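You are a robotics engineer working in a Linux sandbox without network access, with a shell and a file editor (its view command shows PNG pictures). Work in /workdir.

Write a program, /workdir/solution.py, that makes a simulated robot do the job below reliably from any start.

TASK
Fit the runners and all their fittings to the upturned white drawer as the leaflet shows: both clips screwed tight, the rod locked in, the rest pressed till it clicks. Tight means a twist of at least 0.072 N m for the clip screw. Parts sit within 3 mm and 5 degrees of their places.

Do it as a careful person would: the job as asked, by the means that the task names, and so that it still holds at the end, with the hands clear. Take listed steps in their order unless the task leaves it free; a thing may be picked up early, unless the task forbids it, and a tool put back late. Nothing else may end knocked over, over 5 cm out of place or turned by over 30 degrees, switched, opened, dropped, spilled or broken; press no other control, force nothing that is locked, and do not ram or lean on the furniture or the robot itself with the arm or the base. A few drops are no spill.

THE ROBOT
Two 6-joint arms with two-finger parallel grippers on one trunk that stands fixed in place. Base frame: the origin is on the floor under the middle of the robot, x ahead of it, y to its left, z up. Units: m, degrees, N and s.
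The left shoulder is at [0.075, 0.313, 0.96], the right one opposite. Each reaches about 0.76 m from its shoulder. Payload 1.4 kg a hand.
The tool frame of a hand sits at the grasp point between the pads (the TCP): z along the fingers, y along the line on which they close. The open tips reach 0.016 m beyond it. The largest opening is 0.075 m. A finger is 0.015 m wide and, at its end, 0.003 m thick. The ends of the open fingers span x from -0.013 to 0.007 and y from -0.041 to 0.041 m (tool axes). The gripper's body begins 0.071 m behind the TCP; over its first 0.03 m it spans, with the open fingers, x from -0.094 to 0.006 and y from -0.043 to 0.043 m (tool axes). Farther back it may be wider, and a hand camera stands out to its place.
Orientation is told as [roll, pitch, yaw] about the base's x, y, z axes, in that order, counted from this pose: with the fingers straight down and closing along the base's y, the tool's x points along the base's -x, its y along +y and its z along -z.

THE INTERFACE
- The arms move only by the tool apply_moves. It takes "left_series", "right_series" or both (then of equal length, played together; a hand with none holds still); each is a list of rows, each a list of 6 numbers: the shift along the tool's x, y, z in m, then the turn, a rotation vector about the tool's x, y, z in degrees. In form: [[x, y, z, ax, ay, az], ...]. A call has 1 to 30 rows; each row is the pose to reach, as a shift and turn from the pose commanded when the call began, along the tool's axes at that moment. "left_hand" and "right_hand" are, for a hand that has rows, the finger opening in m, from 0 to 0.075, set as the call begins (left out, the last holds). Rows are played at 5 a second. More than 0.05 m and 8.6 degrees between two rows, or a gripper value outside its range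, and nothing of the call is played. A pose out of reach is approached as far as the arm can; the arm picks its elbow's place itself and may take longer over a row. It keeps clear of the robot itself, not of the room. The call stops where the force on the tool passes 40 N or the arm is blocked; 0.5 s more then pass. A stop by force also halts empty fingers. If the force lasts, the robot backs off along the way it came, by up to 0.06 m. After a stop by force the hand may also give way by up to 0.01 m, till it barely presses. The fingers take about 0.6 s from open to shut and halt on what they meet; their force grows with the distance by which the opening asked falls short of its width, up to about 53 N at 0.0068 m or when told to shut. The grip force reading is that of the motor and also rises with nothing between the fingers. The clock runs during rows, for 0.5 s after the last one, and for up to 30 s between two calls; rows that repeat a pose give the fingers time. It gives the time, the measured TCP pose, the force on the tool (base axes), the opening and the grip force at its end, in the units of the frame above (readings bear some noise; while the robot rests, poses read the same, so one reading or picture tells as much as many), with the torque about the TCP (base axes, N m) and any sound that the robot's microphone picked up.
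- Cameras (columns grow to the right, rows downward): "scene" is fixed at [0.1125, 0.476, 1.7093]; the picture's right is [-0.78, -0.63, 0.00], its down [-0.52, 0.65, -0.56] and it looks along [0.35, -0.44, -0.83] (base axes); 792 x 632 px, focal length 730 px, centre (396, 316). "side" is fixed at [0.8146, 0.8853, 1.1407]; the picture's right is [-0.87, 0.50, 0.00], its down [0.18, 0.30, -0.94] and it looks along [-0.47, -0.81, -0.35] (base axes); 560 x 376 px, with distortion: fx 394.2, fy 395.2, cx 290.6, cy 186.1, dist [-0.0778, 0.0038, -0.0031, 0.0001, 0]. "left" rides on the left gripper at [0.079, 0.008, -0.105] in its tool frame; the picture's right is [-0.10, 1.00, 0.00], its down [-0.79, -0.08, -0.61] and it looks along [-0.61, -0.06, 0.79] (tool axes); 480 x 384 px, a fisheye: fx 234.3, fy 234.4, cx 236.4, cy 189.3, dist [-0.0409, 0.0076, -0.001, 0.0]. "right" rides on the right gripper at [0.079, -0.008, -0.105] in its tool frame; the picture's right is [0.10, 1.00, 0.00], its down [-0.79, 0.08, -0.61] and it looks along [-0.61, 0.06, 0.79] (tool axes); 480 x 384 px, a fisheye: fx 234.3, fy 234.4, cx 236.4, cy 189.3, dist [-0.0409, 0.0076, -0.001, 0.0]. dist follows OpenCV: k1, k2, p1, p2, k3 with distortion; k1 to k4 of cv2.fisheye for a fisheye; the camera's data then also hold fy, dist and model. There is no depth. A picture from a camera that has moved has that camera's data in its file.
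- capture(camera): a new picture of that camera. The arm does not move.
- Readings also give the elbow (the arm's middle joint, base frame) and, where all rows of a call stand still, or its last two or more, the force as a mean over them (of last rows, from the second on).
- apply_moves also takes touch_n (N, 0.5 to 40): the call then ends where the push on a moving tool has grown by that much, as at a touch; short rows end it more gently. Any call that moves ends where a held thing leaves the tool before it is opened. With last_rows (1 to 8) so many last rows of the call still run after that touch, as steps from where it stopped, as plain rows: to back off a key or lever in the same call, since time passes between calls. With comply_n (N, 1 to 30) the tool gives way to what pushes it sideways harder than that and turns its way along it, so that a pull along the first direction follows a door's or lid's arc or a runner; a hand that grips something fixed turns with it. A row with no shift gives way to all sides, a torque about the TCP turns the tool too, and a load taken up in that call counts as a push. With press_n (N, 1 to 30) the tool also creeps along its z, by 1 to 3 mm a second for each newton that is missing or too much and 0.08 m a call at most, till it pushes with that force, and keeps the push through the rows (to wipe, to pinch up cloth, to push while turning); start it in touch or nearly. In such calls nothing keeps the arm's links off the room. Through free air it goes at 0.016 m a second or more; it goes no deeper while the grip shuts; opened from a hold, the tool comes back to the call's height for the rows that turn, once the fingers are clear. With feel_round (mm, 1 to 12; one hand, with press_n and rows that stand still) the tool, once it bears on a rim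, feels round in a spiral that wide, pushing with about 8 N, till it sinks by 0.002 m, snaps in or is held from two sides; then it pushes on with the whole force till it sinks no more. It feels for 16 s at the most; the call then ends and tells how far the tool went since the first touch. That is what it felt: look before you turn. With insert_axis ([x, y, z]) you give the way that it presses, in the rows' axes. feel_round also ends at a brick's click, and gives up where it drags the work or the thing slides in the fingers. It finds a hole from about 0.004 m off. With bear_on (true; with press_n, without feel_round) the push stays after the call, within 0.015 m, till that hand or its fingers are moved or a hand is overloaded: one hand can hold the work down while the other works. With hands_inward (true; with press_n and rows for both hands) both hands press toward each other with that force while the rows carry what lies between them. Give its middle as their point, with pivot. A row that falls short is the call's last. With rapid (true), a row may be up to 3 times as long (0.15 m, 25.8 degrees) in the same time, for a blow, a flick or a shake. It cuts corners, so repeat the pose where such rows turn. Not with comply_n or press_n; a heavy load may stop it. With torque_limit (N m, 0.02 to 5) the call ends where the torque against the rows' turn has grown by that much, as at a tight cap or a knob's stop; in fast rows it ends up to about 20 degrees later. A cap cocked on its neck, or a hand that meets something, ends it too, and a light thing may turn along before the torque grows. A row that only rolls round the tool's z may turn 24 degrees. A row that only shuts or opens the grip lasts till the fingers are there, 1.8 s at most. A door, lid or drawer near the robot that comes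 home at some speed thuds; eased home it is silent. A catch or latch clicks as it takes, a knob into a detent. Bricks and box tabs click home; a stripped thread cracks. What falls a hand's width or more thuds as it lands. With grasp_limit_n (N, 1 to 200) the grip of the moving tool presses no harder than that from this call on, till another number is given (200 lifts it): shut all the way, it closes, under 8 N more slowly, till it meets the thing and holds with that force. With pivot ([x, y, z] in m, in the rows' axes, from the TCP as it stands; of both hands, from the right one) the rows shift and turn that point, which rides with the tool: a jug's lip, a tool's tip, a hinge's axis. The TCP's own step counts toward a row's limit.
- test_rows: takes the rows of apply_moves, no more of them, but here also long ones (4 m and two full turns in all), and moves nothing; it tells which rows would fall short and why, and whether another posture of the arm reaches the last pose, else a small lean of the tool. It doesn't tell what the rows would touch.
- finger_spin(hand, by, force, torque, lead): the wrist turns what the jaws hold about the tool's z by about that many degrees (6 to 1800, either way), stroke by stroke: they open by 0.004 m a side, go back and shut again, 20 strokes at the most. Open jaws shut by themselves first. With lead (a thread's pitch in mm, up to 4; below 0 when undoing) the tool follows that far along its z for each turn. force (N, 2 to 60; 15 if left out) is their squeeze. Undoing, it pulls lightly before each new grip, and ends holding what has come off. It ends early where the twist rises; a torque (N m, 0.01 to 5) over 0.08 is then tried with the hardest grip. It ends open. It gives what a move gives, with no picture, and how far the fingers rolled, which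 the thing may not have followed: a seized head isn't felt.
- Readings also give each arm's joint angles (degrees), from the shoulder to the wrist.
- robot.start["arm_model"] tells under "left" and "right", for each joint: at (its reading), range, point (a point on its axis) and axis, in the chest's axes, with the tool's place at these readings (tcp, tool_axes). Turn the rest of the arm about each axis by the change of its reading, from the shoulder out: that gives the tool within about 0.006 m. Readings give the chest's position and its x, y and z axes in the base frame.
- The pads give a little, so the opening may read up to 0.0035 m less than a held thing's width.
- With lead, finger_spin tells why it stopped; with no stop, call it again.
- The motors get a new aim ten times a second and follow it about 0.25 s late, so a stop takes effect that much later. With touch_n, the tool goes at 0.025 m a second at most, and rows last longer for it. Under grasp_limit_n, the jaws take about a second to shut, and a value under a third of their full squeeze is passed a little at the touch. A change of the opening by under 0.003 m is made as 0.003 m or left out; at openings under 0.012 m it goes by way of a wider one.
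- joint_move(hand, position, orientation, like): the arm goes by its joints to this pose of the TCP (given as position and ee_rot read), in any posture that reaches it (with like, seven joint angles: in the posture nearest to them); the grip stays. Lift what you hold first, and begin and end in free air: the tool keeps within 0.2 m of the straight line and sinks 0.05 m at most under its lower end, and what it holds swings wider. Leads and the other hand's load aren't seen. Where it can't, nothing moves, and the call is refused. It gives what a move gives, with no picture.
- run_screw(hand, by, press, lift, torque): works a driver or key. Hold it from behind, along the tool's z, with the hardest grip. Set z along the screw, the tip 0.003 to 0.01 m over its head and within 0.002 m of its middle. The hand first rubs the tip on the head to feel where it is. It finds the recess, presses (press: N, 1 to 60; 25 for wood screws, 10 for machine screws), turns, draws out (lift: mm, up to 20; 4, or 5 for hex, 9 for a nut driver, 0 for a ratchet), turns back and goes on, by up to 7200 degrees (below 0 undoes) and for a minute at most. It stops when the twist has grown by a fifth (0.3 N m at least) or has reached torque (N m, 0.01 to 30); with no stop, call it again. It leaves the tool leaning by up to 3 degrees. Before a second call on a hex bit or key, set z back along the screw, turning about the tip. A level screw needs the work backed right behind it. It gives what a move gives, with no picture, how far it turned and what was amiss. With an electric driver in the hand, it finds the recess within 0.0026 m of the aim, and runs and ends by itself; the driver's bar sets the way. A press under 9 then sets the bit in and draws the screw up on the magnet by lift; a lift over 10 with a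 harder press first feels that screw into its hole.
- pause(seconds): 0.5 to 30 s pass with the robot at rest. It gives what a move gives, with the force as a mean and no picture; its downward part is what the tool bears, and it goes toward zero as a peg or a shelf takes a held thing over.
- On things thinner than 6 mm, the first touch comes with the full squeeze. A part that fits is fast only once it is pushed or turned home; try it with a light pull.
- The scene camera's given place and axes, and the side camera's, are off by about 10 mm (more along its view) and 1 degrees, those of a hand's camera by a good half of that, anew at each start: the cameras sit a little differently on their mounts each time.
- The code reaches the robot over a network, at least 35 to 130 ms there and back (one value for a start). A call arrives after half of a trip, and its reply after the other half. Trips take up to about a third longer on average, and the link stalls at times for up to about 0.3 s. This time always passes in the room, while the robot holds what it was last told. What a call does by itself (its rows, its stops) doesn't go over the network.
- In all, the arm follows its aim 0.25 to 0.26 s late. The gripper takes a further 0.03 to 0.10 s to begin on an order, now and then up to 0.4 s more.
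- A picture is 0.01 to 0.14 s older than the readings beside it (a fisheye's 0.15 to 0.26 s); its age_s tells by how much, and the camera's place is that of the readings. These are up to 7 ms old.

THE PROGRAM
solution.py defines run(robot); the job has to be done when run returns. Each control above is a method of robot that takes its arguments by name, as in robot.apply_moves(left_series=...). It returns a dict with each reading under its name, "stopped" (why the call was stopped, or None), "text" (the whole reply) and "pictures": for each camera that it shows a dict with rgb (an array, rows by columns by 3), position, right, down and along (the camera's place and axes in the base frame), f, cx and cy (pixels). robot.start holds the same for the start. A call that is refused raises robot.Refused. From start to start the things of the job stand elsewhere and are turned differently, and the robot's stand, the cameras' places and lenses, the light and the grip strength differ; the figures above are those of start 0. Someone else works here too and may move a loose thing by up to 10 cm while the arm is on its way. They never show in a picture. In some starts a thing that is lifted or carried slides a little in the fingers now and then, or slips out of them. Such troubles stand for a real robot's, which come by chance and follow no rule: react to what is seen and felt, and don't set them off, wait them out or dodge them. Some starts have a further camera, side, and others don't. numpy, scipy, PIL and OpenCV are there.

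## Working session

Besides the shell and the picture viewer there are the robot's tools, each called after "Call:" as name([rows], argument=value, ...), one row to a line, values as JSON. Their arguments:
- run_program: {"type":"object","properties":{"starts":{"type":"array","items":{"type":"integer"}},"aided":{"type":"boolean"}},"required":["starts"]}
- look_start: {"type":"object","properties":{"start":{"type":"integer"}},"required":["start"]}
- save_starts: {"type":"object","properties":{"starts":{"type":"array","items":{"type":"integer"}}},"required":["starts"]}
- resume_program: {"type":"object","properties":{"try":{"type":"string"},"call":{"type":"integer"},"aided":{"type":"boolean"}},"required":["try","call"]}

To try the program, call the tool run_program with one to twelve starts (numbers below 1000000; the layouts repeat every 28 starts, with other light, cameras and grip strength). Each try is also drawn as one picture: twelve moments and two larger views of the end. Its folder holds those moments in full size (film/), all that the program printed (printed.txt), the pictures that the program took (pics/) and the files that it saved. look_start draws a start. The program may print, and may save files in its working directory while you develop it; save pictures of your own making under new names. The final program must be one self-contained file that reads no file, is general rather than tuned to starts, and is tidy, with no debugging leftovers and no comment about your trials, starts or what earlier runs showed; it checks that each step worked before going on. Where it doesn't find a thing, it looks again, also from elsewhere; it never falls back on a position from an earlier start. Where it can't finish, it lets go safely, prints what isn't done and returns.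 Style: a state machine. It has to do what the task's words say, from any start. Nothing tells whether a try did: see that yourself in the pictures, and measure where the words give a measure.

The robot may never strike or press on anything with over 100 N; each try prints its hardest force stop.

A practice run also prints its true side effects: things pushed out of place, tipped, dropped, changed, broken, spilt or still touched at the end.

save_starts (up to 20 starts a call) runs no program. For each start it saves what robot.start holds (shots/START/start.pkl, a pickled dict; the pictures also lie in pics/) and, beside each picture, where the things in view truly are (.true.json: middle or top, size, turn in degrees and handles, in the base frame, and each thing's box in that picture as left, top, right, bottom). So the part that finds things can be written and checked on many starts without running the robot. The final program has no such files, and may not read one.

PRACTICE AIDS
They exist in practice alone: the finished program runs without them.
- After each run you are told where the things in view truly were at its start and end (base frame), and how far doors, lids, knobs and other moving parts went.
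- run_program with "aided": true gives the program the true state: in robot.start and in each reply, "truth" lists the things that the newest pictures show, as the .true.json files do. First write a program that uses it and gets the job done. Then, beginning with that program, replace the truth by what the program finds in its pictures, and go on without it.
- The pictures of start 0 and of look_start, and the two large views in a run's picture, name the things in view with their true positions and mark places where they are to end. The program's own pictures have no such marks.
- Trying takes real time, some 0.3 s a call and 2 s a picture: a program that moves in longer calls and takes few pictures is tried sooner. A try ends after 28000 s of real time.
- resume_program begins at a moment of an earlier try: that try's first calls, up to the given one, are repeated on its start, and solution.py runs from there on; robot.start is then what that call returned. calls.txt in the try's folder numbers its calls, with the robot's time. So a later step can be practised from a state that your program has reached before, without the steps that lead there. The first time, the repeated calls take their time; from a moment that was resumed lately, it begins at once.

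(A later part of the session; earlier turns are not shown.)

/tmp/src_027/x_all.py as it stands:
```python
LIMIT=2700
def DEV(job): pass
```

```bash
cd /workdir && sed -n 290,630p src/j_job.py
```

```text
            part.T, part.state, part.presumed = part.presumed, 'set', None
        for hand, places in ((part.hand, SURVEY), (part.hand, WIDER_SURVEY), (OTHER[part.hand], SURVEY + WIDER_SURVEY)):
            if part.state == 'lost':
                self.use(hand)
                self.search(self.tour(places), [p for p in self.scene.parts if p.hand == part.hand])
        part.tries += 3 * (part.state == 'lost')
        return self.choose

    def search(self, views, parts):
        for part in parts:
            if part.state == 'lost' and not part.touched:
                drawn, shown = self.in_slot(part, views)
                if drawn > 50 and shown > 0.55 * drawn:
                    part.T, part.state = part.slot, 'slot'
        self.identify(views, parts)

    # ------------------------------------------------------------ taking and carrying

    def choose(self):
        """Picks what to do next. A part that has just been lost is looked for first."""
        part, self.parking = next((p for p in self.order if p.state != 'home'), None), None
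        if part is None or self.hopeless(part):
            return self.restore
        if self.unsurveyed:
            return self.survey
        self.part = next((p for p in self.order if p.state == 'lost' and p.hint is not None), part)
        note_part(self)
        if self.part.state == 'lost':
            return self.find
        return self.tighten if part.state == 'set' and part.kind.name == 'screw' else self.take

    def hopeless(self, part):
        return part.tries > MOST_TRIES or self.troubles > MOST_TROUBLES

    def take(self):
        """Plans how to take the part, with the hand on its side or, if that does badly, with the other.
        Where its seat or the part itself is hard to reach, that is put right first."""
        part, space = self.part, self.space(self.part)
        plan = Plan(self.arms[part.hand], part, space)
        nearer = self.pulling(part.hand) if plan.onward.min() > FAR_SEAT and plan.stretch > 0.6 and not self.parking else None
        if nearer is not None:
            return nearer
        self.grip = plan.take(part.failed)
        if part.state == 'loose' and (self.grip is None or self.grip.strain > 3.5):
            self.grip = cheapest([self.grip, Plan(self.arms[OTHER[part.hand]], part, space, plan).take(part.failed)])
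        note_take(self, self.grip)
        awkward = part.state == 'loose' and (self.grip is None or self.grip.strain + len(part.failed) > 4.2)
        if self.parking == 'if it can be':
            part.spared += 1 if self.grip and self.grip.strain < 5 else 2
            return self.grasp if self.grip and self.grip.strain < 5 else self.choose
        remedy = (self.make_room() or self.remedy()) if awkward else None
        part.tries += remedy is None
        return remedy or (self.grasp if self.grip else self.lose(part.body().centre()))

    def confirm(self, view):
        """The part's pose from a close view, or None if it isn't where it was; a pose that was found twice is trusted."""
        part = self.part
        if part.state == 'loose':
            prior = stiffness((0.0015, 0.0015, 0.0012), (1.5, 1.5, 4))
        else:
            prior = stiffness((0.01, 0.0004, 0.0004), 0.3) if part.kind.name == 'rod' else stiffness(0.0004, 0.7)
        score, T = self.refit(view, part.T, prior)
        shown = self.shows(view, T)
        note('hover', round(score, 2), round(shown, 2), off(T, part.T), told_off(self, part, T))
        if (score > 0.25 and shown > 0.4 or score > 0.45 and shown > 0.25 or shown > 0.7) and part.apart(T, part.T) < 0.006:
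            return T
        if (part.state != 'loose' or part.glints) and shown > 0.4 or part.doubted is not None and part.apart(part.doubted, part.T) < 0.004:
            return part.T
        part.doubted = part.T
        return None

    def grasp(self):
        part, take = self.part, self.grip
        self.use(take.plan.arm.hand)
        arm, top = self.arm, apply(part.T, part.hull)[:, 2].max() - apply(take.tool, TIP * EZ)[2]
        heights = self.hover(take.tool, take.opening, min(max(top, 0.006), 0.022) + 0.007)
        T = self.confirm(self.look())
        if T is None:
            return self.lose(part.body().centre())
        M, part.T, part.doubted = T @ inv(part.T), T, None
        tool = M @ take.tool
        reached = self.reach(tool, [raised(tool, h, self.way_up(tool)) for h in heights]) < 0.003
        if reached:
            must(arm.hold(4, 0.0, grasp_limit_n=200))
            note('shut', arm.width, take.width, arm.squeeze)
        if not reached or arm.width < 0.003:
            part.failed.append(take.tool)
            arm.adrift |= not reached
            must(arm.hold(3, take.opening))
            self.rise(heights[0])
            return self.choose if part.state != 'loose' and not reached else self.lose(part.body().centre())
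        fitting = -0.0042 < arm.width - take.width < 0.001
        fixed, self.pressed_before = part.state != 'loose' and fitting, part.state == 'set' and part.kind.name not in ('clip', 'rod')
        part.state, part.touched, part.presumed = 'held', True, None
        self.held, self.width = take.held, max(arm.width + MM, take.width * fitting)
        view = self.look()
        self.held, self.seen = self.squared(inv(view.tool) @ M @ take.lying, take.held), 0.0 if fixed else 1.0
        self.sure = (self.see_held(view, 1.0 + take.rough, True) or fixed or fitting and bool(part.failed)) and not take.rough
        part.failed += [] if self.sure or take.rough else [take.tool]
        arm.burden, arm.burden_at, arm.heard, self.rounds = part.kind.weight, apply(self.held, part.balance), [], 0
        if self.pressed_before:
            self.target = part.nearest(part.seat, view.tool @ self.held)
            return self.press
        self.rise(0.024 if part.kind.name in ('screw', 'rod') else 0.016)
        return self.carry

    @staticmethod
    def squared(held, planned):
        """The part's pose in the hand once the pads have turned and pushed it to lie flat between them."""
        axis, middle = planned[1, :3], apply(inv(planned), GRIP_POINT)
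        swing = np.cross(held[:3, :3] @ axis, EY)
        held = nudge(np.r_[0, 0, 0, unit(swing) * math.asin(min(norm(swing), 1))], apply(held, middle)) @ held
        return shifted(held, -apply(held, middle)[1] * EY)

    def see_held(self, view, doubt=1.0, resting=False):
        """Corrects the part's pose in the hand from a view; tells whether the view showed it convincingly."""
        part, tool = self.part, view.tool
        fixed, R, pivot = self.scene.landmarks(part) + self.scene.surroundings(part), tool[:3, :3], apply(tool, GRIP_POINT)
        body = part.body(tool @ self.held)
        prior = stiffness(vec(0.7 * doubt, 0.25, 0.7 * doubt) * MM, (0.6, 1.5 * doubt, 0.6), R)
        ray, lying = unit(pivot - view.T[:3, 3]), resting * np.outer(EZ, EZ) / (0.35 * doubt * MM) ** 2
        prior[:3, :3] += lying if resting else np.outer(ray, ray) / (0.12 * MM) ** 2
        best = Fit([view], [body], fixed, pivot, prior, None, (4, 2.5, 1.5), 300)
        first = best.score
        if best.score < min(0.75 * self.seen, 0.5) and (self.rounds or not part.glints):
            swung = self.jolted and not resting and (first < 0.3 or self.rounds > 0)
            prior = stiffness((0.003, 0.0003, 0.003), (0.8, 20 if swung else 2.5 * doubt, 0.8), R)
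            prior[:3, :3] += lying
            for swing in (0, -15, 15, -35, 35) if swung else (0,):
                turned_by = nudge(np.r_[0, 0, 0, R[:, 1] * math.radians(swing)], pivot)
                for start in best_swings(view, [body.moved(turned_by)], fixed, 12, keep=1 + (swing == 0)):
                    shift = (apply(start, pivot) - pivot) @ R * vec(1, 0, 1) @ R.T
                    fit = Fit([view], [body], fixed, pivot, prior, shifted(turned_by, shift), (5, 3.5, 2.5, 1.5), 300)
                    near = swung or norm(apply(fit.M, pivot) - pivot) < 0.0055 and angle(fit.M[:3, :3]) < 8 * doubt
                    gain = 0.35 if angle(fit.M[:3, :3]) > 10 else 0.12
                    if near and fit.score > max(best.score, first + gain, 0.42) and fit.count > 15:
                        best = fit
        note('held', round(first, 2), round(best.score, 2), best.count, off(inv(tool) @ best.M @ body.T, self.held), told_off(self, part, best.M @ body.T))
        if best.score > 0.25 and best.count > 8:
            self.held = inv(tool) @ best.M @ body.T
        self.seen, self.jolted = max(best.score, 0.35), resting or self.jolted and best.score < 0.4
        return best.score > 0.33 and best.count > 8 or part.glints

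    def holding(self):
        must(self.arm.width > 0.003)

    def carry(self):
        self.holding()
        home = self.sure and not self.parking and not self.hopeless(self.part)
        self.target, self.rest = self.grip.plan.leave(self.held, self.width, home)
        note_leave(self, (self.target, self.rest))
        return self.insert if self.rest == SEAT else self.lay

    def lay(self):
        """Lays the held part down, to take it anew."""
        part, arm, space = self.part, self.arm, self.space()
        tool = self.target @ inv(self.held)
        heights = self.hover(tool)
        self.holding()
        self.see_held(self.look())
        corners = apply(tool @ self.held, part.hull)
        tips = skin_at(tool[None, :3, :3], tool[None, :3, 3], self.width + 0.007)[0]
        points = np.vstack([corners, tips])
        clear = points[:, 2] - space.height(points)
        tool = raised(tool, -clear.min())
        must(arm.land(tool, points[clear.argmin()], 0.5, [raised(tool, h) for h in heights]))
        self.release()
        place = part.body().centre()
        note('laid', place * 1e3, told(self, part, place))
        found = self.inspect(place, [part])
        part.spills += [self.rest] * (not found or part.nearest_rest() != self.rest)
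        return self.choose if found else self.lose(place)

    def release(self):
        part, arm, T, space = self.part, self.arm, self.arm.pose(), self.space()
        gaps = np.minimum(self.width + 2 * vec(6, 3.5, 1.7) * MM, WIDEST)
        levels = space.clearance(arm.hand, *stack([raised(T, MM)] * 3), np.tile(arm.q, (3, 1)), gaps, 2)
        part.T, part.state, self.held, arm.burden = T @ self.held, 'loose', None, 0.0
        must(arm.hold(2, gaps[np.argmax(levels + vec(0, 0.1, 0.2) * (levels == 0))]))
        self.rise(0.028)

    # ------------------------------------------------------------ bringing a part into reach

    def remedy(self):
        """The state that makes a part before or behind the board easier to take, or None."""
        part, corners = self.part, apply(self.part.T, self.part.hull)
        x, y, _ = part.body().centre()
        hand, behind, beside = 'left' if y > 0 else 'right', corners[:, 0].min() - 0.175, np.abs(corners[:, 1]).min() > 0.435
        if corners[:, 2].min() > 0.012 or abs(x) < 0.172:
            return None
        if x < 0:
            return None if beside else self.pushing(hand)
        state = self.pulling(hand) if behind < 0.045 and not beside else None
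        if state is None and part.hooked < MOST_HOOKS and (beside or behind > 0.022):
            length = 0.06 if beside else np.clip(behind - 0.018, 0.02, 0.06)
            arm, space = self.arms[hand], self.space(part)
            self.stroke = hook(arm, part, space, self.space(), length), 0.0
            if not self.stroke[0] and self.grip is None:
                self.stroke = rub(arm, part, space, length), RUBBING
            state = self.draw if self.stroke[0] else None
        if state is None and not beside and (self.grip is None or self.grip.strain + len(part.failed) > 6):
            return self.pulling(hand) or (self.pulling(OTHER[hand]) if abs(y) < 0.2 else None)
        return state

    def make_room(self):
        """The state that lays aside a loose part which keeps the hand from this one, or None."""
        middle = self.part.body().centre()
        for other in self.order if self.grip is None or self.grip.strain > 6 else ():
            close = other is not self.part and norm(other.body().centre() - middle) < 0.09 + other.shape.radius
            if close and other.state == 'loose' and not other.touched and other.spared < 2:
                self.part, self.parking = other, 'if it can be'
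                note_part(self)
                return self.take
        return None

    def pushing(self, hand):
        room = min(foot_at(self.scene.feet, 0.43 * SIGN[hand]) - 0.197, 0.045 if self.grip and self.grip.strain < 9 else 0.075)
        return self.sliding(hand, np.clip(room - self.scene.displaced(hand), 0, 0.03))

    def pulling(self, hand):
        return self.sliding(hand, -np.clip(0.13 + self.scene.displaced(hand), 0, 0.055))

    def sliding(self, hand, distance):
        """The state that slides this hand's end of the board away by the distance, or by as much as it can; or None."""
        space = self.space()
        for share in (1, 0.7, 0.45):
            if abs(share * distance) > 0.012 and self.drags < MOST_DRAGS and handle(self.arms[hand], space, share * distance) is not None:
                self.shift = hand, share * distance
                return self.clear
        return None

    def clear(self):
        """Before the board is slid, finds every part and lays aside those that it could push off the table or out of reach."""
        hand, distance = self.shift
        for self.part in [p for p in self.order if p.state in ('lost', 'loose') and not self.hopeless(p)]:
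            if self.part.state == 'lost':
                note_part(self)
                return self.find
            middle, corners = self.part.body().centre(), apply(self.part.T, self.part.hull)
            moved = apply(slide(hand, distance), middle)
            if distance < 0:
                swept = apply(inv(self.scene.table.T), moved)[0] < -0.15
            else:
                swept = 0 < corners[:, 0].min() < 0.175 + 1.3 * (moved - middle)[0] - 0.006 and self.part.spared < 2
            if swept and corners[:, 2].min() < 0.012 and np.abs(corners[:, 1]).min() < 0.45:
                note_part(self)
                self.parking = 'by all means' if distance < 0 else 'if it can be'
                return self.take
        return self.drag

    def drag(self):
        """Slides one end of the board along the table; the hand bears some of its weight meanwhile."""
        hand, distance = self.shift
        self.use(hand)
        arm, way = self.arm, np.sign(distance) * self.scene.table.T[:3, 0]
        self.part, self.grip, self.drags = None, None, self.drags + 1
        tool, width = handle(arm, self.space(), distance), HANDLES[hand][2]
        must(tool is not None)
        note('drag', hand, distance, att(tool), tool[:3, 3] * 1e3)
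        heights = self.hover(tool, width + 0.012, 0.02)
        self.look()
        self.reach(tool, [raised(tool, h) for h in heights], 0.0018)
        must(arm.hold(4, 0.0, grasp_limit_n=200) and abs(arm.width - width) < 0.005)
        start, pull, self.dragged, self.after = arm.pose(), 5.0, 0.0, self.relocate

        def bearing(force):
            T = slide(hand, min(self.dragged / distance, 1) * distance) @ start
            return arm.pushing(T, force, apply(T, GRIP_POINT))

        for _ in range(45):
            free = arm.play([bearing(DRAG_LIFT * EZ + pull * way)] * 2)
            gain = (apply(arm.pose(), GRIP_POINT) - apply(start, GRIP_POINT))[0] - self.dragged
            self.dragged, pull = self.dragged + gain, pull + (gain * way[0] < 0.003)
            note('pull', pull, self.dragged * 1e3, arm.force, arm.width)
            arrived = self.dragged > max(distance - 0.009, 0.009) if distance > 0 else self.dragged < distance + 0.002
            if arrived or not free or pull > 23 or gain * way[0] < -0.005 or arm.width < width - 0.006:
                break
        if free:
            distance = self.dragged or distance
            arm.play([bearing(share * (DRAG_LIFT * EZ + 0.6 * pull * way)) for share in (0.8, 0.5, 0.2, 0, 0)])
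        must(arm.hold(3, width + 0.012))
        self.rise(0.035)
        return self.relocate

    def relocate(self):
        """Finds where the board has got to. What lay loose by it may have moved, and is looked for anew."""
        arm, M, self.after = self.arm, slide(self.arm.hand, self.dragged), None
        for part in self.scene.parts:
            if part.state == 'loose' and apply(part.T, part.hull)[:, 2].min() < 0.011:
                part.state, part.hint, part.failed = 'lost', part.body().centre(), []
        self.scene.follow(M)
        for each in self.arms.values():
            each.calibration.follow(M, 0.01)
        guessed = arm.calibration.base
        self.tour(((0.0, 0.33), (0.0, 0.17), (0.08, 0.25)))
        M = guessed @ inv(arm.calibration.base)
        M = pose(turn(EZ, math.degrees(math.atan2(M[1, 0], M[0, 0]))), M[:3, 3] * vec(1, 1, 0))
        self.scene.follow(M)
        self.arms[OTHER[arm.hand]].calibration.follow(M, 0.0)
        note_board(self, M)
        return self.choose

    def draw(self):
        """Draws a part nearer along the table, with the shut fingertips."""
        part, middle, (poses, force) = self.part, self.part.body().centre(), self.stroke
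        self.use('left' if middle[1] > 0 else 'right')
        part.hooked += 1
        note('hook', force, len(poses), att(poses[0]), (apply(poses[0], TIP * EZ) - middle) * 1e3)
        arm, start = self.arm, poses[0]
        heights = self.hover(start, 0.0, 0.02)
        self.look()
        self.reach(raised(start, heights[0], self.way_up(start)), close=0.002)
        self.lose(middle + 0.7 * (poses[-1] - start)[:3, 3])
        part.failed = []
        down, back = [raised(start, h, self.way_up(start)) for h in heights], poses[-1:] * 2 if force else poses[-2:-4:-1]
        must(arm.play(arm.through(down) + arm.through(poses[:1] + poses, force) + arm.through(back)))
        note('hooked', arm.miss(poses[-3]) * 1e3, told(self, part, part.hint))
        self.rise(0.035)
        return self.choose

    def restore(self):
        """Slides the board back to where it stood."""
        self.drags, self.restoring = self.drags * self.restoring, True
        for hand in sorted(SIGN, key=lambda hand: -abs(self.scene.displaced(hand))):
            away = self.scene.displaced(hand)
            state = self.sliding(hand, np.clip(-away, -0.07, 0.07)) if abs(away) > 0.02 else None
            if state is not None:
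                return state
        return self.finish

    # ------------------------------------------------------------ fitting

    def at(self, height, aside=0.0):
        """The tool's pose for the held part this high over its seat."""
        return shifted(self.target, height * EZ + aside) @ inv(self.held)

    def offset(self):
        """Where the held part's pegs are, from where they are to be."""
        return apply(self.arm.pose() @ self.held, self.part.pegs) - apply(self.target, self.part.pegs)

    def push(self, steps, aside=0.0, way=-EZ, rest=1):
```

```bash
cd /workdir && python tools/brief.py runs/036_start511 runs/036_start525; grep -n -E "hook|trouble|Trouble|broken" runs/036_start511/log.txt | head -30; grep -h -E "hook" runs/036_start448/log.txt runs/036_start449/log.txt | head -30; cat src/x_run.py | head -80; cat src/x_all.py
```

```text
# runs/036_start511
  110 +51  right runner:  Stg..Pc
  161 +275 left runner:  Stg!.4!_ Lt ? Ltg...pPc
  436 +0   right bearing:  LN
  436 +0   right lock:  LN
  436 +145 right bearing:  LND! LND ?
  581 +20  left bearing:  ?
  601 +19  right lock:  ?
  620 +113 right bearing:  LNk ? LRD ?
  733 +14  left bearing:  ?
  747 +17  right lock:  ?
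  764 +150 right bearing:  LRk ? Ltg_ Ltg..ppPc
  914 +63  left bearing:  LND ?
  977 +16  right lock:  ?
  993 +260 left bearing:  LNk ? LRg_ Ltg.p4.11pppPc
# runs/036_start525
  174 +58  right runner:  Stg...Pc
  232 +43  left runner:  Stg.pPc
  275 +96  right bearing:  Ltg_ Ltg.pppPc
  371 +65  left bearing:  LD ?
  436 +18  right lock:  ?
  454 +112 left bearing:  Ltg_ Ltg...pPc
  566 +56  rod:  Stg..pc
  622 +376 right lock:  LND ? LNk ? LRD ? Lt ? Lt ? LRD ? Ltg_ Ltg.Pc
  998 +72  left lock:  St Stg.Pc
101:  183 TROUBLE insert Trouble() (insert hover)
129:  286 TROUBLE insert Trouble() (insert rise)
200:  483 TROUBLE drag Trouble() (drag)
279:  620 hook 0 8 lean60f cz-0.9 [29.2 -4.6 9.1]
283:  640 hooked [-3.8 -2.6 0.8] 
373:  764 hook 0 11 lean50f cz-0.8 [41.4 -6.8 -0.2]
377:  793 hooked [2.0 -4.6 1.1] 
489: 1000 hook 0 14 lean60c cz0.9 [36.2 -8.1 8.8]
494: 1025 hooked [1.2 -0.5 -1.0] TRUE([224.0 200.9 11.0] -170 90)
  417 hook 4 14 lean35f cz-0.6 [8.3 -1.2 8.8]
  433 hooked [-9.0 -1.1 -0.8] TRUE([226.1 170.0 7.0] -158 90)
  444 hook 4 14 lean35f cz-0.6 [2.2 -0.5 9.5]
  459 hooked [-10.8 -1.5 -3.2] TRUE([285.8 321.7 8.0] 41 91)
  569 hook 4 12 lean35f cz0.6 [2.1 0.7 9.5]
  588 hooked [-9.8 2.9 -3.0] TRUE([252.7 -348.7 8.0] -33 91)
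  602 hook 4 14 lean40f cz0.6 [4.5 3.3 13.4]
  618 hooked [-10.1 -0.4 -1.8] 
  640 hook 4 13 lean40f cz-0.6 [1.2 -2.8 13.8]
  656 hooked [-8.8 1.4 -1.7] TRUE([281.4 82.3 11.0] -22 90)
  386 hook 4 14 lean30f cz-0.5 [1.8 1.3 8.4]
  410 hooked [-6.7 1.6 -0.5] TRUE([216.4 186.6 7.0] -8 90)
  502 hook 4 11 lean30f cz-0.5 [2.8 1.6 8.2]
  524 hooked [-9.3 1.2 3.2] TRUE([246.8 -317.6 7.0] -20 90)
  535 hook 4 14 lean30f cz0.5 [2.5 0.6 9.4]
  560 hooked [-12.3 0.8 -0.6] TRUE([254.7 -159.8 8.0] 166 91)

def fmt(a):
    if isinstance(a,(float,np.floating)): return f'{a:.4g}'
    if isinstance(a,np.ndarray): return '['+' '.join(f'{x:.1f}' for x in a.ravel())+']'
    if isinstance(a,(tuple,list)): return '('+' '.join(map(fmt,a))+')'
    return str(a)
SPY=None
HOST=dict(clip='',screw='clip',wheel='clip',lever='clip',runner='',damper='runner',buffer='runner',bearing='runner',rod='bearing',lock='bearing')
def note(*a): log(f'{SPY.t:5.0f} '+' '.join(map(fmt,a)))
def truths():
    B=inv(BOARD);return [dict(t,centre=apply(B,t['centre'])) for t in SPY.truth]
def truth_of(job,part,near):
    if not SPY.truth or BOARD is None: return None
    L=[t for t in truths() if NAMES[part.kind.name] in t['name']]
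    if not L: return None
    t=min(L,key=lambda t:norm(t['centre']-near))
    return t if norm(t['centre']-near)<0.12 else None
def told(job,part,near):
    t=truth_of(job,part,near)
    return '' if t is None else 'TRUE'+fmt((t['centre']*1e3,t['yaw'],t['tilt']))
def told_off(job,part,T):
    c=part.body(T).centre();t=truth_of(job,part,c)
    return f'tilt {between(T[:3,2],EZ):.0f}'+('' if t is None else f"/{t['tilt']} ERR"+fmt((c-t['centre'])*1e3))
def note_board(job,M):
    global BOARD
    if BOARD is not None:
        SPY.capture(camera='scene');A,B=[],[]
        for p in job.scene.parts:
            if p.state in('slot','home'):
                c=p.body().centre();guess=apply(BOARD0@inv(job.scene.table.T),c)
                L=[t['centre'] for t in SPY.truth if NAMES[p.kind.name] in t['name'] and norm(t['centre']-guess)<0.03]
                if len(L)==1: A.append(c[:2]);B.append(L[0][:2])
        if len(A)>2:
            A,B=np.array(A),np.array(B);a,b=A-A.mean(0),B-B.mean(0);R=turn(EZ,math.degrees(math.atan2((a[:,0]*b[:,1]-a[:,1]*b[:,0]).sum(),(a*b).sum())))
            BOARD=pose(R,np.r_[B.mean(0)-R[:2,:2]@A.mean(0),.72])
    ends=lambda T:vec(*[apply(T,HANDLE_Y*s*EY)[0] for s in(1,-1)],T[1,3])*1e3
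    note('moved',ends(inv(job.scene.table.T)),'' if BOARD is None else ('TRUE',ends(inv(BOARD0)@BOARD)),'corr',off(M,np.eye(4)))
VIEWS=open('views.pk','wb')
def note_view(job,view,expected):
    SPY.pics+=1
    d=keep(view,hand=job.arm.hand,n=SPY.pics,call=SPY.n,tool=view.tool,held=job.held,part=job.part and job.part.name,parts=[(p.state,p.T) for p in job.scene.parts],q=job.arm.q,mount=job.arm.mount,base=job.arm.calibration.base,table=job.scene.table.T,feet=dict(job.scene.feet));del d['rgb']
    pickle.dump(d,VIEWS);VIEWS.flush();note(f'  view {SPY.pics} #{SPY.n}',round(view.score,2),off(view.tool,expected))
def att(T): return f"lean{between(T[:3,2],-EZ):.0f}{'c' if T[2,0]<-0.05 else 'f'} cz{T[2,1]:.1f}"
def note_part(job): note('==',job.part.name,job.part.state,job.part.tries,f'#{SPY.n}',job.part.body().centre()*1e3,f'tilt {between(job.part.T[:3,2],EZ):.0f}')
def note_take(job,t):
    if t is None: return note('take NONE')
    G=inv(t.held);note(f'take {t.plan.arm.hand[0].upper()} {t.strain:.1f}/{t.cost:.1f} w{t.width*1e3:.0f} o{t.opening*1e3:.0f}',att(t.tool),'tip',apply(G,(0,0,TIP))*1e3,'c',G[:3,1],'ROUGH'*t.rough)
def note_leave(job,L): note('leave',L and (L[1],att(L[0]@inv(job.held)),L[0][:3,3]*1e3,f'tilt {between(L[0][:3,2],EZ):.0f}'))
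def run(robot):
    global SPY,BOARD,BOARD0
    SPY=robot=Spy(robot);BOARD=BOARD0=true_board(robot) if robot.start.get('truth') else None
    job=Job(robot);DEV(job);state,troubles=job.park,0;skipped=[];late=False
    while troubles<25:
        if state is None: break
        if state==job.restore:
            p=next((p for p in job.order if p.state!='home'),None)
            if p is not None and p.tries>MOST_TRIES and robot.t<LIMIT:
                skipped.append(p);note('GIVE UP',p.name)
                job.order=[o for o in job.order if o is not p and not(HOST[o.kind.name]==p.kind.name and p.hand in(o.hand,'left' if o.kind.name=='rod' else ''))];state=job.choose
        if robot.t>LIMIT and job.held is None and state==job.choose and not late:
            note('TIME');late=True;skipped+=job.order;job.order=[];job.unsurveyed=[]
        if robot.t>LIMIT+400: break
        try: state=state()
        except Exception as e:
            note('TROUBLE',state.__name__,repr(e)[:100],traceback.format_exc()[-700:] if not isinstance(e,Trouble) else [f.name for f in traceback.extract_tb(e.__traceback__)][1:-1]);state=job.recover;troubles+=1+4*(not isinstance(e,Trouble))
    note('END',stamp(robot))
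    print('left:',[p.name for p in skipped+job.order if p.state!='home'],'troubles',troubles,stamp(robot)[:40])
LIMIT=4200
def DEV(job): pass
```

```bash
cd /workdir && sed -n 92,135p runs/036_start511/log.txt | cut -c1-200; sed -n 192,204p runs/036_start511/log.txt | cut -c1-200; grep -n -i "stop" runs/036_start511/log.txt | head
```

```text
  168 cover 9783 9758
  168 hover 0.63 1 [-0.1 -0.0 -0.1 0.2 0.4 -0.1] tilt 0/0 ERR[0.0 -0.1 -0.3]
  176 reach 2 [1.1 1.6 -0.4] [-0.1 0.0 0.6] [0.6 1.2 1.7 0.0 0.3 0.9]
  178 shut 0.0252 0.026 56.7
  178   view 35 #96 0.61 [0.2 0.8 -0.2 -0.1 -0.2 0.1]
  178 held 0.6 0.6 215 [-0.0 -0.1 -0.0 -0.0 -0.3 0.2] tilt 0/0 ERR[-0.1 0.0 -0.3]
  180 leave (-1 lean19c cz-0.0 [5.0 114.0 85.0] tilt 0)
  180 go 4 0
   #98 t=183 apply_moves {'stopped': 'stopped in row 11 (left hand): the force on the tool passed its limit at 40 N (the readings are from after the stop); the commanded pose is now the measured one',
  183 TROUBLE insert Trouble() (insert hover)
  193 anchor [-0.4 -20.6 39.5 -17.7 -2.9 0.1] 2.742
  193 leave (-1 lean19c cz-0.0 [5.0 114.0 85.0] tilt 0)
  193 go 1 0
  203 anchor [-2.8 11.6 -16.9 8.3 0.2 -1.2] 3.336
  203   view 36 #110 0.52 [-7.2 1.2 -3.3 0.0 0.0 -0.2]
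  204   view 37 #112 0.67 [-7.4 1.2 -3.3 0.1 0.0 -0.2]
  204 held 0.61 0.61 208 [-0.2 0.1 -0.0 -0.1 -0.3 -0.3] tilt 0/1 ERR[-0.0 0.7 -0.4]
  210 dab [0.0 0.0 0.0] [-2.7 3.2 10.0 -0.6 1.1 0.0] TRUE([2.0 119.0 114.0] -90 0)
  213   view 38 #116 0.64 [-2.6 1.4 -0.4 -0.2 -0.2 -0.0]
  213 held 0.63 0.63 215 [-0.6 0.1 -0.2 -0.3 -0.5 0.1] tilt 1/0 ERR[0.1 0.4 -0.5]
  220 dab [0.0 0.0 0.0] [-7.0 9.1 0.8 1.5 1.5 0.2] TRUE([2.0 120.0 114.0] -90 1)
  230 anchor [0.4 -32.4 65.3 -45.8 3.5 1.1] 4.53
  230   view 39 #124 0.5 [3.3 -1.5 4.7 -0.5 -1.0 0.1]
  231   view 40 #126 0.52 [2.5 -1.5 4.6 -0.3 -1.0 0.1]
  231 held 0.63 0.63 218 [-0.1 0.1 0.0 -0.3 -0.3 0.1] tilt 1/1 ERR[-0.4 0.6 -0.8]
   #127 t=233 apply_moves {'left hand out of reach, approached as far as the arm can': "row 7 (row 7: the arm can't take that pose from this posture; short by 0.03 m and 5.0 degrees)"}
  239 dab [0.0 0.0 0.0] [4.6 -0.1 13.2 -0.6 -1.8 0.1] TRUE([7.0 115.0 112.0] -90 1)
  250 anchor [-0.2 -24.4 45.0 -0.9 -1.5 1.6] 10.15
  258 anchor [0.1 -23.9 46.8 -11.9 -1.6 1.9] 6.046
  258   view 41 #139 0.64 [-3.2 1.0 0.5 0.1 0.2 -0.1]
  258 held 0.63 0.63 217 [0.4 0.1 0.1 -0.2 0.6 0.1] tilt 0/0 ERR[0.4 -0.1 2.3]
   #140 t=260 apply_moves {'left hand out of reach, approached as far as the arm can': "row 3 (row 3: the arm can't take that pose from this posture; short by 0.018 m and 3.0 degrees)"}
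  266 dab [0.0 0.0 0.0] [-2.9 3.9 -6.8 1.0 1.2 -0.4] TRUE([13.0 113.0 111.0] -90 1)
   #143 t=267 apply_moves {'left hand out of reach, approached as far as the arm can': "row 2 (row 2: the arm can't take that pose from this posture; short by 0.008 m and 2.0 degrees)"}
  277 anchor [0.7 -66.8 117.1 -85.6 2.5 -0.2] 14.43
   #149 t=278 apply_moves {'left hand out of reach, approached as far as the arm can': "row 3 (row 3: the arm can't take that pose from this posture; short by 0.014 m and 1.0 degrees)"}
  286 anchor [0.8 -47.3 70.8 -66.4 2.2 0.2] 19.95
  286 TROUBLE insert Trouble() (insert rise)
  297 anchor [3.4 -42.5 85.2 -65.4 2.6 1.4] 6.935
  297 leave (3 lean29c cz0.4 [-30.0 234.2 23.1] tilt 23)
  297 go 4 0
  301   view 42 #161 0.54 [6.7 0.4 -0.1 0.0 0.2 0.1]
  302   view 43 #163 0.63 [7.2 0.3 -0.3 -0.0 0.2 0.1]
  302 held 0.66 0.66 206 [0.7 0.1 -0.5 -0.3 2.8 -0.2] tilt 22/22 ERR[0.2 0.6 0.2]
  436 take NONE
  436 go 1 0
  453 anchor [39.8 -28.4 73.0 -51.0 37.3 26.4] 22.6
  461 anchor [-1.7 -0.1 -2.7 0.7 1.5 -0.8] 1.487
  461 drag right -0.055 lean40c cz0.0 [-83.7 -395.0 31.2]
  461 go 1 0
  464   view 56 #234 0.64 [-1.0 -0.1 -0.2 0.0 0.1 -0.1]
  481 reach 6 [5.6 -6.6 -0.8] [5.0 -6.5 -1.1] [0.0 0.7 2.4 -0.5 -0.4 0.7]
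  483 TROUBLE drag Trouble() (drag)
  488 == right bearing loose 0 #246 [193.6 -364.8 10.9] tilt 91
  488 take NONE
  488 drag right -0.055 lean40c cz0.0 [-83.7 -395.0 31.2]
  488 go 1 0
100:   #98 t=183 apply_moves {'stopped': 'stopped in row 11 (left hand): the force on the tool passed its limit at 40 N (the readings are from after the stop); the commanded pose is now the measured one', 'stopped in row 11 (left hand)': 'the force on the tool passed its limit at 40 N (the readings are from after the stop); the commanded pose is now the measured one'}
545:   #572 t=1132 apply_moves {'stopped': 'stopped in row 12 (left hand): the arm was blocked; the commanded pose is now the measured one', 'stopped in row 12 (left hand)': 'the arm was blocked; the commanded pose is now the measured one'}
577:   #617 t=1233 apply_moves {'stopped': 'stopped in row 12 (left hand): the arm was blocked; the commanded pose is now the measured one', 'heard': 'snap', 'stopped in row 12 (left hand)': 'the arm was blocked; the commanded pose is now the measured one'}
```

```bash
cd /workdir && cat src/e_arm.py; cat src/x_dev.py | head -60
```

```text
# ---------------------------------------------------------------- one arm

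PLAY = np.radians([0.35, 1.2, 0.9, 0.7, 0.55, 0.6])
SHAKE = vec(1, -1, 1, -1, 1, 1)
SHOULDER, WRIST_JOINTS = np.eye(6)[1], vec(0, 0, 0, 1, 1, 1)
SWINGS = (1.9, -1.45, 0.9)
REST_Y = 0.44
USUAL_BIAS = np.radians([0.03, 0.1, 0.2, 0, 0, 0.08])
FLOOR = LOW + vec(0.02, 0.02, 0.33, 0.02, 0.02, 0.02)
TRUNK = Shape([box('hand', -50, 166, -440, 440, 790, 857)], 100)


def play_at(q):
    """How far each joint's command leads it before friction lets it move; the shoulder's play grows with its load."""
    return PLAY * (1 + SHOULDER * max(2.4 * levers(q[None])[0, 1] - 0.75, -0.1))


def spaced(poses, pace):
    """These poses, with more between those that are too far apart for one row."""
    rows = poses[:1]
    for before, T in zip(poses, poses[1:]):
        shift, swing = gap(before, T)
        n = int(max(shift / 0.048, swing / 8.3) / pace) + 1
        rows += [blend(before, T, (i + 1) / n) for i in range(n)]
    return rows


class Calibration:
    """Learns the true tool pose, in the board frame, for the joint angles that are read.

    The state holds the base's pose, joint offsets, the tool's offset, backlash, sag and a local remainder.
    """

    SPREAD = np.r_[[0.025, 0.025, 0.012], np.radians([1, 1, 2]), np.radians([0.6, 1.0, 1.0, 3.5, 2.0, 1.5]), [0.003, 0.003, 0.005],
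                   np.radians([1.0] * 3), np.radians([0.08] * 6), np.radians([0, 1.5, 1.5, 4.0, 2.0, 0])]
    USUAL = np.r_[np.zeros(14), 0.005, np.zeros(3), np.radians([0.22, 0.08, 0.03, 0.08, 0.13, 0.08, 0, 2.0, -1.0, 5.0, 2.5, 0])]
    LOCAL = np.r_[[0.0006] * 3, np.radians([0.12] * 3)]

    def __init__(self, hand, board):
        self.hand, self.start, self.pivot = hand, inv(board), vec(0, 0.2 * SIGN[hand], 0.1)
        self.x = np.r_[self.USUAL, np.zeros(6)]
        self.P = np.diag(np.r_[self.SPREAD, self.LOCAL] ** 2)
        self.last, self.base = None, self.start

    def _kept(self, q):
        return 0.0 if self.last is None else math.exp(-norm(q - self.last) / 0.5)

    def _bent(self, q, lag=0.0):
        return q + self.x[6:12] + self.x[18:24] * np.tanh(lag / PLAY) + self.x[24:30] * levers(q)

    def _features(self, q, lag):
        T, none = self.true(q, lag), np.zeros((3, 3))
        J, R = np.kron(np.eye(2), self.base[:3, :3]) @ jacobian(self.hand, self._bent(q[None], lag)[0]), T[:3, :3]
        lever = np.cross(np.eye(3), T[:3, 3] - self.pivot).T
        return np.hstack([np.r_[np.eye(3), none], np.r_[lever, np.eye(3)], J, np.r_[R, none], np.r_[none, R],
                          J * np.tanh(lag / PLAY), J * levers(q[None])])

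    def excess(self, q, lag, goal):
        """How far the joints truly stand from where they would at the readings goal."""
        return (self._bent(q[None], lag) - self._bent(goal[None]))[0]

    def doubt(self, q):
        F = self._features(q, 0.0)
        return F @ self.P[:-6, :-6] @ F.T + np.diag(self.LOCAL ** 2)

    def true_many(self, q, lag=0.0):
        R, p = forward_many(self.hand, self._bent(q, lag))
        return self.base[:3, :3] @ R @ exp3(self.x[15:18]), apply(self.base, p + R @ self.x[12:15])

    def true(self, q, lag=0.0):
        (R,), (p,) = self.true_many(q[None], lag)
        return nudge(self._kept(q) * self.x[-6:], p) @ pose(R, p)

    def joints_many(self, R, p, opening=WIDEST):
        """Joint angles, and their room, at which the tool truly has these many poses."""
        back = inv(self.base)
        R = back[:3, :3] @ R @ exp3(-self.x[15:18])
        q = bent = solve_many(self.hand, R, apply(back, p) - R @ self.x[12:15])
        for _ in range(3):
            q = q + bent - self._bent(q)
        return q, np.where(bent[:, 2] > FORE_BEND + 0.05, room_of(self.hand, q, opening), -10)

    def joints(self, T):
        q = self.joints_many(T[None, :3, :3], T[None, :3, 3])[0][0]
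        T = nudge(-self._kept(q) * self.x[-6:], T[:3, 3]) @ T
        return self.joints_many(T[None, :3, :3], T[None, :3, 3])[0][0]

    def learn(self, q, lag, T, before, after):
        """Takes in a tool pose T that was fitted under the covariance before and came out with the covariance after."""
        kept, expected = self._kept(q), self.true(q, lag)
        fade = np.r_[np.ones(len(self.x) - 6), [kept] * 6]
        self.x, self.P, self.last = self.x * fade, self.P * np.outer(fade, fade), q
        self.P[-6:, -6:] += np.diag(self.LOCAL ** 2 * (1.03 - kept ** 2))
        H, miss = np.c_[self._features(q, lag), np.eye(6)], offset_of(T @ inv(expected), expected[:3, 3])
        if miss @ np.linalg.solve(before, miss) > 20:
            self.P[:2, :2] += 0.5 * np.outer(miss[:2], miss[:2])
            self.P[-6:, -6:] += 0.25 * np.outer(miss, miss)
        news = np.linalg.inv(after) - np.linalg.inv(before)
        gain = self.P @ H.T @ np.linalg.inv(np.eye(6) + news @ H @ self.P @ H.T)
        self.x, self.P = self.x + gain @ np.linalg.solve(after, miss), self.P - gain @ news @ H @ self.P
        self.base = nudge(self.x[:6], self.pivot) @ self.start

    def follow(self, M, doubt):
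        """Takes in that the board has slid by M, give or take the doubt."""
        self.start = self.base = inv(M) @ self.base
        self.x[:6], self.last = 0, None
        self.P[(0, 1, 5), (0, 1, 5)] += (doubt * vec(1, 1, 2)) ** 2


class Arm:
    """Moves one hand. Its joints are soft springs with friction, so fine moves shake them loose."""

    def __init__(self, robot, hand):
        self.robot, self.hand, self.side = robot, hand, SIGN[hand]
        self.gripper, self.calibration = Gripper(hand), Calibration(hand, pose())
        self.mount = self.gripper.camera
        self.opening, self.heard, self.bias, self.adrift = WIDEST, [], USUAL_BIAS, False
        self.burden, self.burden_at, self.way_back, self.shunned = 0.0, np.zeros(3), [], []
        self.rest_at(REST_Y * self.side)
        self.take(robot.start)
        self.command = self.read

    def rest_at(self, y):
        self.rest = solve(self.hand, pose(turn(EY, -25) @ DOWN, (0.32, y, 1.04)))

    def take(self, reply):
        self.reply, self.read = reply, read_pose(self.hand, reply)
        self.q = solve(self.hand, self.read)
        self.listen(reply)
        self.width, self.squeeze = reply[self.hand + '_grip_width'], reply[self.hand + '_grasp_force']
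        self.force = np.array(reply.get(self.hand + '_mean force', reply[self.hand + '_ft_force']))

    def listen(self, reply):
        self.heard += re.findall('snap|click|pop|crack|thud', str(reply.get('heard', '')))

    def lag(self):
        return np.clip(self.q - solve(self.hand, self.command), -2 * PLAY, 2 * PLAY)

    def pose(self):
        return self.calibration.true(self.q, self.lag())

    def joints_for(self, T):
        return self.calibration.joints(T)

    def allowed(self, q, opening):
        """These joint angles, kept within their ranges and out of the zone round the trunk."""
        q = np.clip(q, FLOOR, HIGH - 0.02)
        room = trunk_room(self.hand, q + np.vstack([0 * PLAY, 0.1 * np.diag(PLAY)]), np.full(7, opening))
        slope = (room[1:] - room[0]) / 0.1
        return q + PLAY * slope * np.clip(-room[0], 0, 0.008) / (slope @ slope + 1e-6)

    def play(self, path, opening=None, **options):
        """Commands these joint angles in turn, one a row; tells whether it got to the end.
        It goes on past a few rows that fall somewhat short, as they do next to the trunk."""
        poses = [forward(self.hand, self.allowed(q, opening or self.width)) for q in path]
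        if opening is not None:
            self.opening = options[self.hand + '_hand'] = float(np.clip(opening, 0, WIDEST))
        shorts = 0
        while poses:
            rows = spaced([self.command] + poses, 3 if options.get('rapid') else 1)
            rows, poses = rows[:31], rows[31:]
            self.take(self.robot.apply_moves(**{self.hand + '_series': rows_of(rows[0], rows[1:])}, **options))
            self.command = rows[-1]
            if self.reply['stopped']:
                self.command, self.adrift = self.read, True
                return False
            remarks = ' '.join(str(value) for name, value in self.reply.items() if 'out of reach' in name)
            short = re.search(r'row (\d+).*?short by (\d+\.?\d*)', remarks)
            if short:
                row, lack = int(short[1]), float(short[2])
                self.command = blend(rows[row], rows[row - 1], min(lack / (gap(rows[row], rows[row - 1])[0] + 1e-9), 1))
                poses, shorts = rows[row + 1:] + poses, shorts + 1
                self.adrift |= shorts > 3
                if shorts > 8 or lack > (0.032 if poses else 0.005):
                    self.way_back = [solve(self.hand, T) for T in rows[row - 1::-1][:2]]
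                    return False
        return True

    def back_off(self):
        """Comes to rest after a stop; from a row that fell short, it goes back along the way it came."""
        path, self.way_back = self.way_back, []
        self.play(path + (path[-1:] or [solve(self.hand, self.command)]) * 3)

    def hold(self, rows=1, opening=None, **options):
        return self.play([solve(self.hand, self.command)] * rows, opening, **options)

    def flex(self, q, force, point):
        """How far the joints give under a force at a point of the tool."""
        lever = forward(self.hand, q)[:3, :3] @ point
        return jacobian(self.hand, q).T @ np.r_[force, np.cross(lever, force)] / SPRING

    def aim(self, q):
        """The command under which the arm, with what it carries, rests at these joint angles."""
        return q - self.bias - self.flex(q, -self.burden * EZ, self.burden_at)

    def led(self, path):
        """Rows along these joint angles in which each joint's command leads it by its friction's play."""
        return [self.aim(q) + play_at(q) * np.clip((q - before) / 0.003, -1, 1) for before, q in zip([self.q] + path, path)]

    def glide(self, goals, opening=None):
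        """Goes through these joint angles, straight in joint space."""
        path, q = [], self.q
        for goal in goals:
            middle = [forward(self.hand, q + (goal - q) * s) for s in (0, 0.5, 1)]
            shift, swing = np.add(gap(*middle[:2]), gap(*middle[1:]))
            n = int(max(shift / 0.04, swing / 7.5, np.abs(goal - q).max() / 0.2)) + 1
            path += [q + (goal - q) * (i + 1) / n for i in range(n)]
            q = goal
        path = self.led(path)
        done = self.play(path + path[-1:] * 2, opening)
        self.adrift |= np.abs((self.q - q) / play_at(q)).max() > 4.5
        return done

    @staticmethod
    def shaken(centres, sizes, joints=1):
        """Rows that swing the joints about these centres, by so many times their friction's play."""
        return [q + joints * SHAKE * np.sign(size) * (play + (abs(size) - 1) * PLAY ** 2 / play)
                for q, size, play in zip(centres, sizes, map(play_at, centres)) for _ in (0, 1)]

    def through(self, poses, force=0.0):
        """Rows that lead through these true poses, swinging so that friction doesn't bend the way; the fingertips bear down by force."""
        path = [self.pushing(T, -force * EZ, apply(T, TIP * EZ)) for T in poses]
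        return self.shaken(path, 1.25 * (-1.0) ** np.arange(len(poses), 0, -1))

    def settle(self, T, by=(), opening=None, first=(), **options):
        """Comes to rest at the true pose T in free air, by way of some poses."""
        q = self.aim(self.joints_for(T))
        return self.play(list(first) + self.through(by) + self.shaken([q] * 3, SWINGS) + [q], opening, **options)

    def anchor(self, T):
        """Finds what the arm is commanded after a stop, from where it comes to rest when it is sent to T in free air.
        A large correction that doesn't help is taken back, as something then holds the arm."""
        goal, changes, last = self.joints_for(T), np.zeros(6), np.inf
        for _ in range(4):
            rests = []
            for way in (-1, 1, -1, 1):
                if not self.play(self.shaken([self.aim(goal)] * 3, way * vec(*SWINGS)) + [self.aim(goal)]):
                    return False
                rests.append(self.q)
            miss = np.mean(rests, 0) - goal
            miss *= miss ** 2 / (miss ** 2 + (0.2 * play_at(goal)) ** 2)
            size = gap(forward(self.hand, goal + miss), forward(self.hand, goal))[0]
            note('anchor', np.degrees(np.mean(rests, 0) - goal) * 10, size * 1e3)
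            held_up = size > max(0.7 * last, 0.007)
            self.command = forward(self.hand, solve(self.hand, self.command) + (-changes if held_up else miss))
            changes, last, self.adrift = changes + miss, size, size > 0.007
            if held_up or not self.adrift:
                break
        return not self.adrift

    def adapt(self, T, gain):
        """Learns from where the arm has come to rest, sent to T, what its command is off by."""
        miss = np.clip(self.q - self.joints_for(T), -0.5 * PLAY, 0.5 * PLAY)
        self.bias = self.bias + gain * (miss + 0.5 * (USUAL_BIAS - self.bias))

    def trimming(self, goal, point, free):
        """What the free joints must add to the goal to bring the tool's point there while the others stay where they stuck,
        and by how much the point misses if the shoulder alone moves."""
        J, excess = jacobian(self.hand, goal), self.calibration.excess(self.q, self.lag(), goal)
        J[:3] += np.cross(J[3:].T, forward(self.hand, goal)[:3, :3] @ point).T
        J *= vec(1, 1, 0.3 + 0.7 * free[1], 0.02, 0.02, 0.05)[:, None]
        miss = J @ excess
        return np.linalg.lstsq(J * free, -J @ (excess * (1 - free)), rcond=1e-6)[0], norm(miss - J[:, 1] * miss[2] / J[2, 1])

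    def trim(self, T):
        """Brings the fingertips to where they are at the pose T by the wrist alone."""
        goal = self.joints_for(T)
        q = np.where(WRIST_JOINTS, self.aim(goal) + self.trimming(goal, TIP * EZ, WRIST_JOINTS)[0], solve(self.hand, self.command))
        return self.play(self.shaken([q] * 3, SWINGS, WRIST_JOINTS) + [q])

    def land(self, T, point, force, by=()):
        """Shakes the hand to rest just over the pose T, lowers it by the shoulder alone and bears on lightly at the point."""
        goal, point = self.joints_for(T), apply(inv(T), point)
        lower = SHOULDER / -jacobian(self.hand, goal)[2, 1]
        over, down = self.aim(goal) - 0.0035 * lower, 0.0045 * lower + SHOULDER * play_at(goal)
        if not self.play(self.through(by) + self.shaken([over] * 3, SWINGS) + [over]):
            return False
        change, miss = self.trimming(goal, point, WRIST_JOINTS + SHOULDER)
        rows, down = [], down + change * SHOULDER
        if miss > 0.0006:
            over = over + change * WRIST_JOINTS
            rows = self.shaken([over] * 3, SWINGS, WRIST_JOINTS)
        load, wrist = self.flex(goal, -force * EZ, point), WRIST_JOINTS * SHAKE * PLAY
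        bearing = [over + down + share * load + swing * wrist for share, swing in ((0.6, 1), (1, 1), (1, -1), (1, -1), (1, 0))]
        return self.play(rows + [over + 0.6 * down, over + down] + bearing)

    def miss(self, T):
        return apply(self.pose(), TIP * EZ) - apply(T, TIP * EZ)

    def pushing(self, T, force, point):
        """The command that makes the tool, held at T, push with this force through this point."""
        q = self.joints_for(T)
        return self.aim(q) + self.flex(q, force, apply(inv(T), point))

    def give(self, T, way, point):
        """How far the command runs ahead of the tool for each newton of a firm push."""
        idle, firm = (forward(self.hand, self.pushing(T, force * way, point))[:3, 3] for force in (0, 20))
        return self.calibration.base[:3, :3] @ (firm - idle) / 20

    def view(self):
        reply = self.robot.capture(camera=self.hand)
        self.listen(reply)
        view = View(reply['pictures'][self.hand])
        view.T = self.pose() @ self.mount
        view.own, view.others = self.gripper.bodies(self.width, inv(self.mount)), [Body(TRUNK, self.calibration.base)]
        return view

    def find_mount(self, picture):
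        """Takes the camera's true place on the gripper from the outlines of the fingers; tells how well they fit."""
        view, bodies = View(picture), self.gripper.bodies(self.width)
        view.T = self.gripper.camera
        eye, prior = view.T[:3, 3], stiffness((0.004, 0.004, 0.009), 0.45, view.T[:3, :3])
        fit = max((Fit([view], bodies, [], eye, prior, start, (6, 4, 2.5, 1.5, 1.5)) for start in best_moves(view, bodies, eye, prior)),
                  key=lambda fit: fit.score)
        self.mount = inv(fit.M) @ view.T
        return fit.score

import pickle,os,time,traceback,resource
np.set_printoptions(precision=2,suppress=True,linewidth=200)
LOG=open('log.txt','w',buffering=1)
def log(*a): print(*a,file=LOG)
NAMES={'clip':'locking clip','screw':'clip screw','wheel':'height wheel','lever':'release lever','runner':'runner','damper':'soft close damper','buffer':'end buffer','bearing':'rod bearing','rod':'pinion rod','lock':'rod lock'}
def true_board(robot):
    t=[t for t in robot.start['truth'] if t['name']=='right runner'][0]['centre']
    return pose(None,(t[0],t[1]+0.212,0.72))
class Spy:
    def __init__(s,robot): s.r=robot;s.start=robot.start;s.Refused=robot.Refused;s.n=0;s.pics=0;s.real={};s.t0=time.time();s.truth=robot.start.get('truth');s.t=0
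    def __getattr__(s,name):
        def call(**k):
            t0=time.time();r=getattr(s.r,name)(**k);s.real[name]=s.real.get(name,0)+time.time()-t0;s.n+=1;s.t=r.get('t',s.t)
            if r.get('truth'): s.truth=r['truth']
            extra={a:b for a,b in r.items() if a not in('text','pictures','truth','t','taken','stops so far','head pan, tilt') and not a.startswith(('left_','right_','chest')) and 'joints allow' not in a and b}
            if extra: log(f'   #{s.n} t={s.t:.0f}',name,extra)
            return r
        return call
def told(robot,board,part,near):
    L=[t for t in robot.truth if NAMES[part.kind.name] in t['name']]
    if not L: return None
    t=min(L,key=lambda t:norm(t['centre']-board[:3,3]-near))
    return ((t['centre']-board[:3,3])*1e3).round(0),t['yaw'],t['tilt'],((np.array(t['foot_top_z'])-.72)*1e3).round(0)
def off(A,B): return np.r_[(A-B)[:3,3]*1e3,np.degrees(log3(A[:3,:3]@B[:3,:3].T))]
def stamp(robot): return f"sim {robot.t:.0f} calls {robot.n} real {time.time()-robot.t0:.0f} cpu {time.process_time():.0f} rss {resource.getrusage(0).ru_maxrss//1024} "+' '.join(f'{k} {v:.0f}' for k,v in robot.real.items())
def keep(view,**more):
    return dict(rgb=view.rgb.astype(np.uint8),T=view.T.copy(),focal=view.focal,middle=view.middle,dist=view.dist,model=view.model,own=[b.T for b in view.own],score=getattr(view,'score',0),**more)
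START=int(os.getcwd().split('start')[1]) if 'start' in os.getcwd() else 0
```

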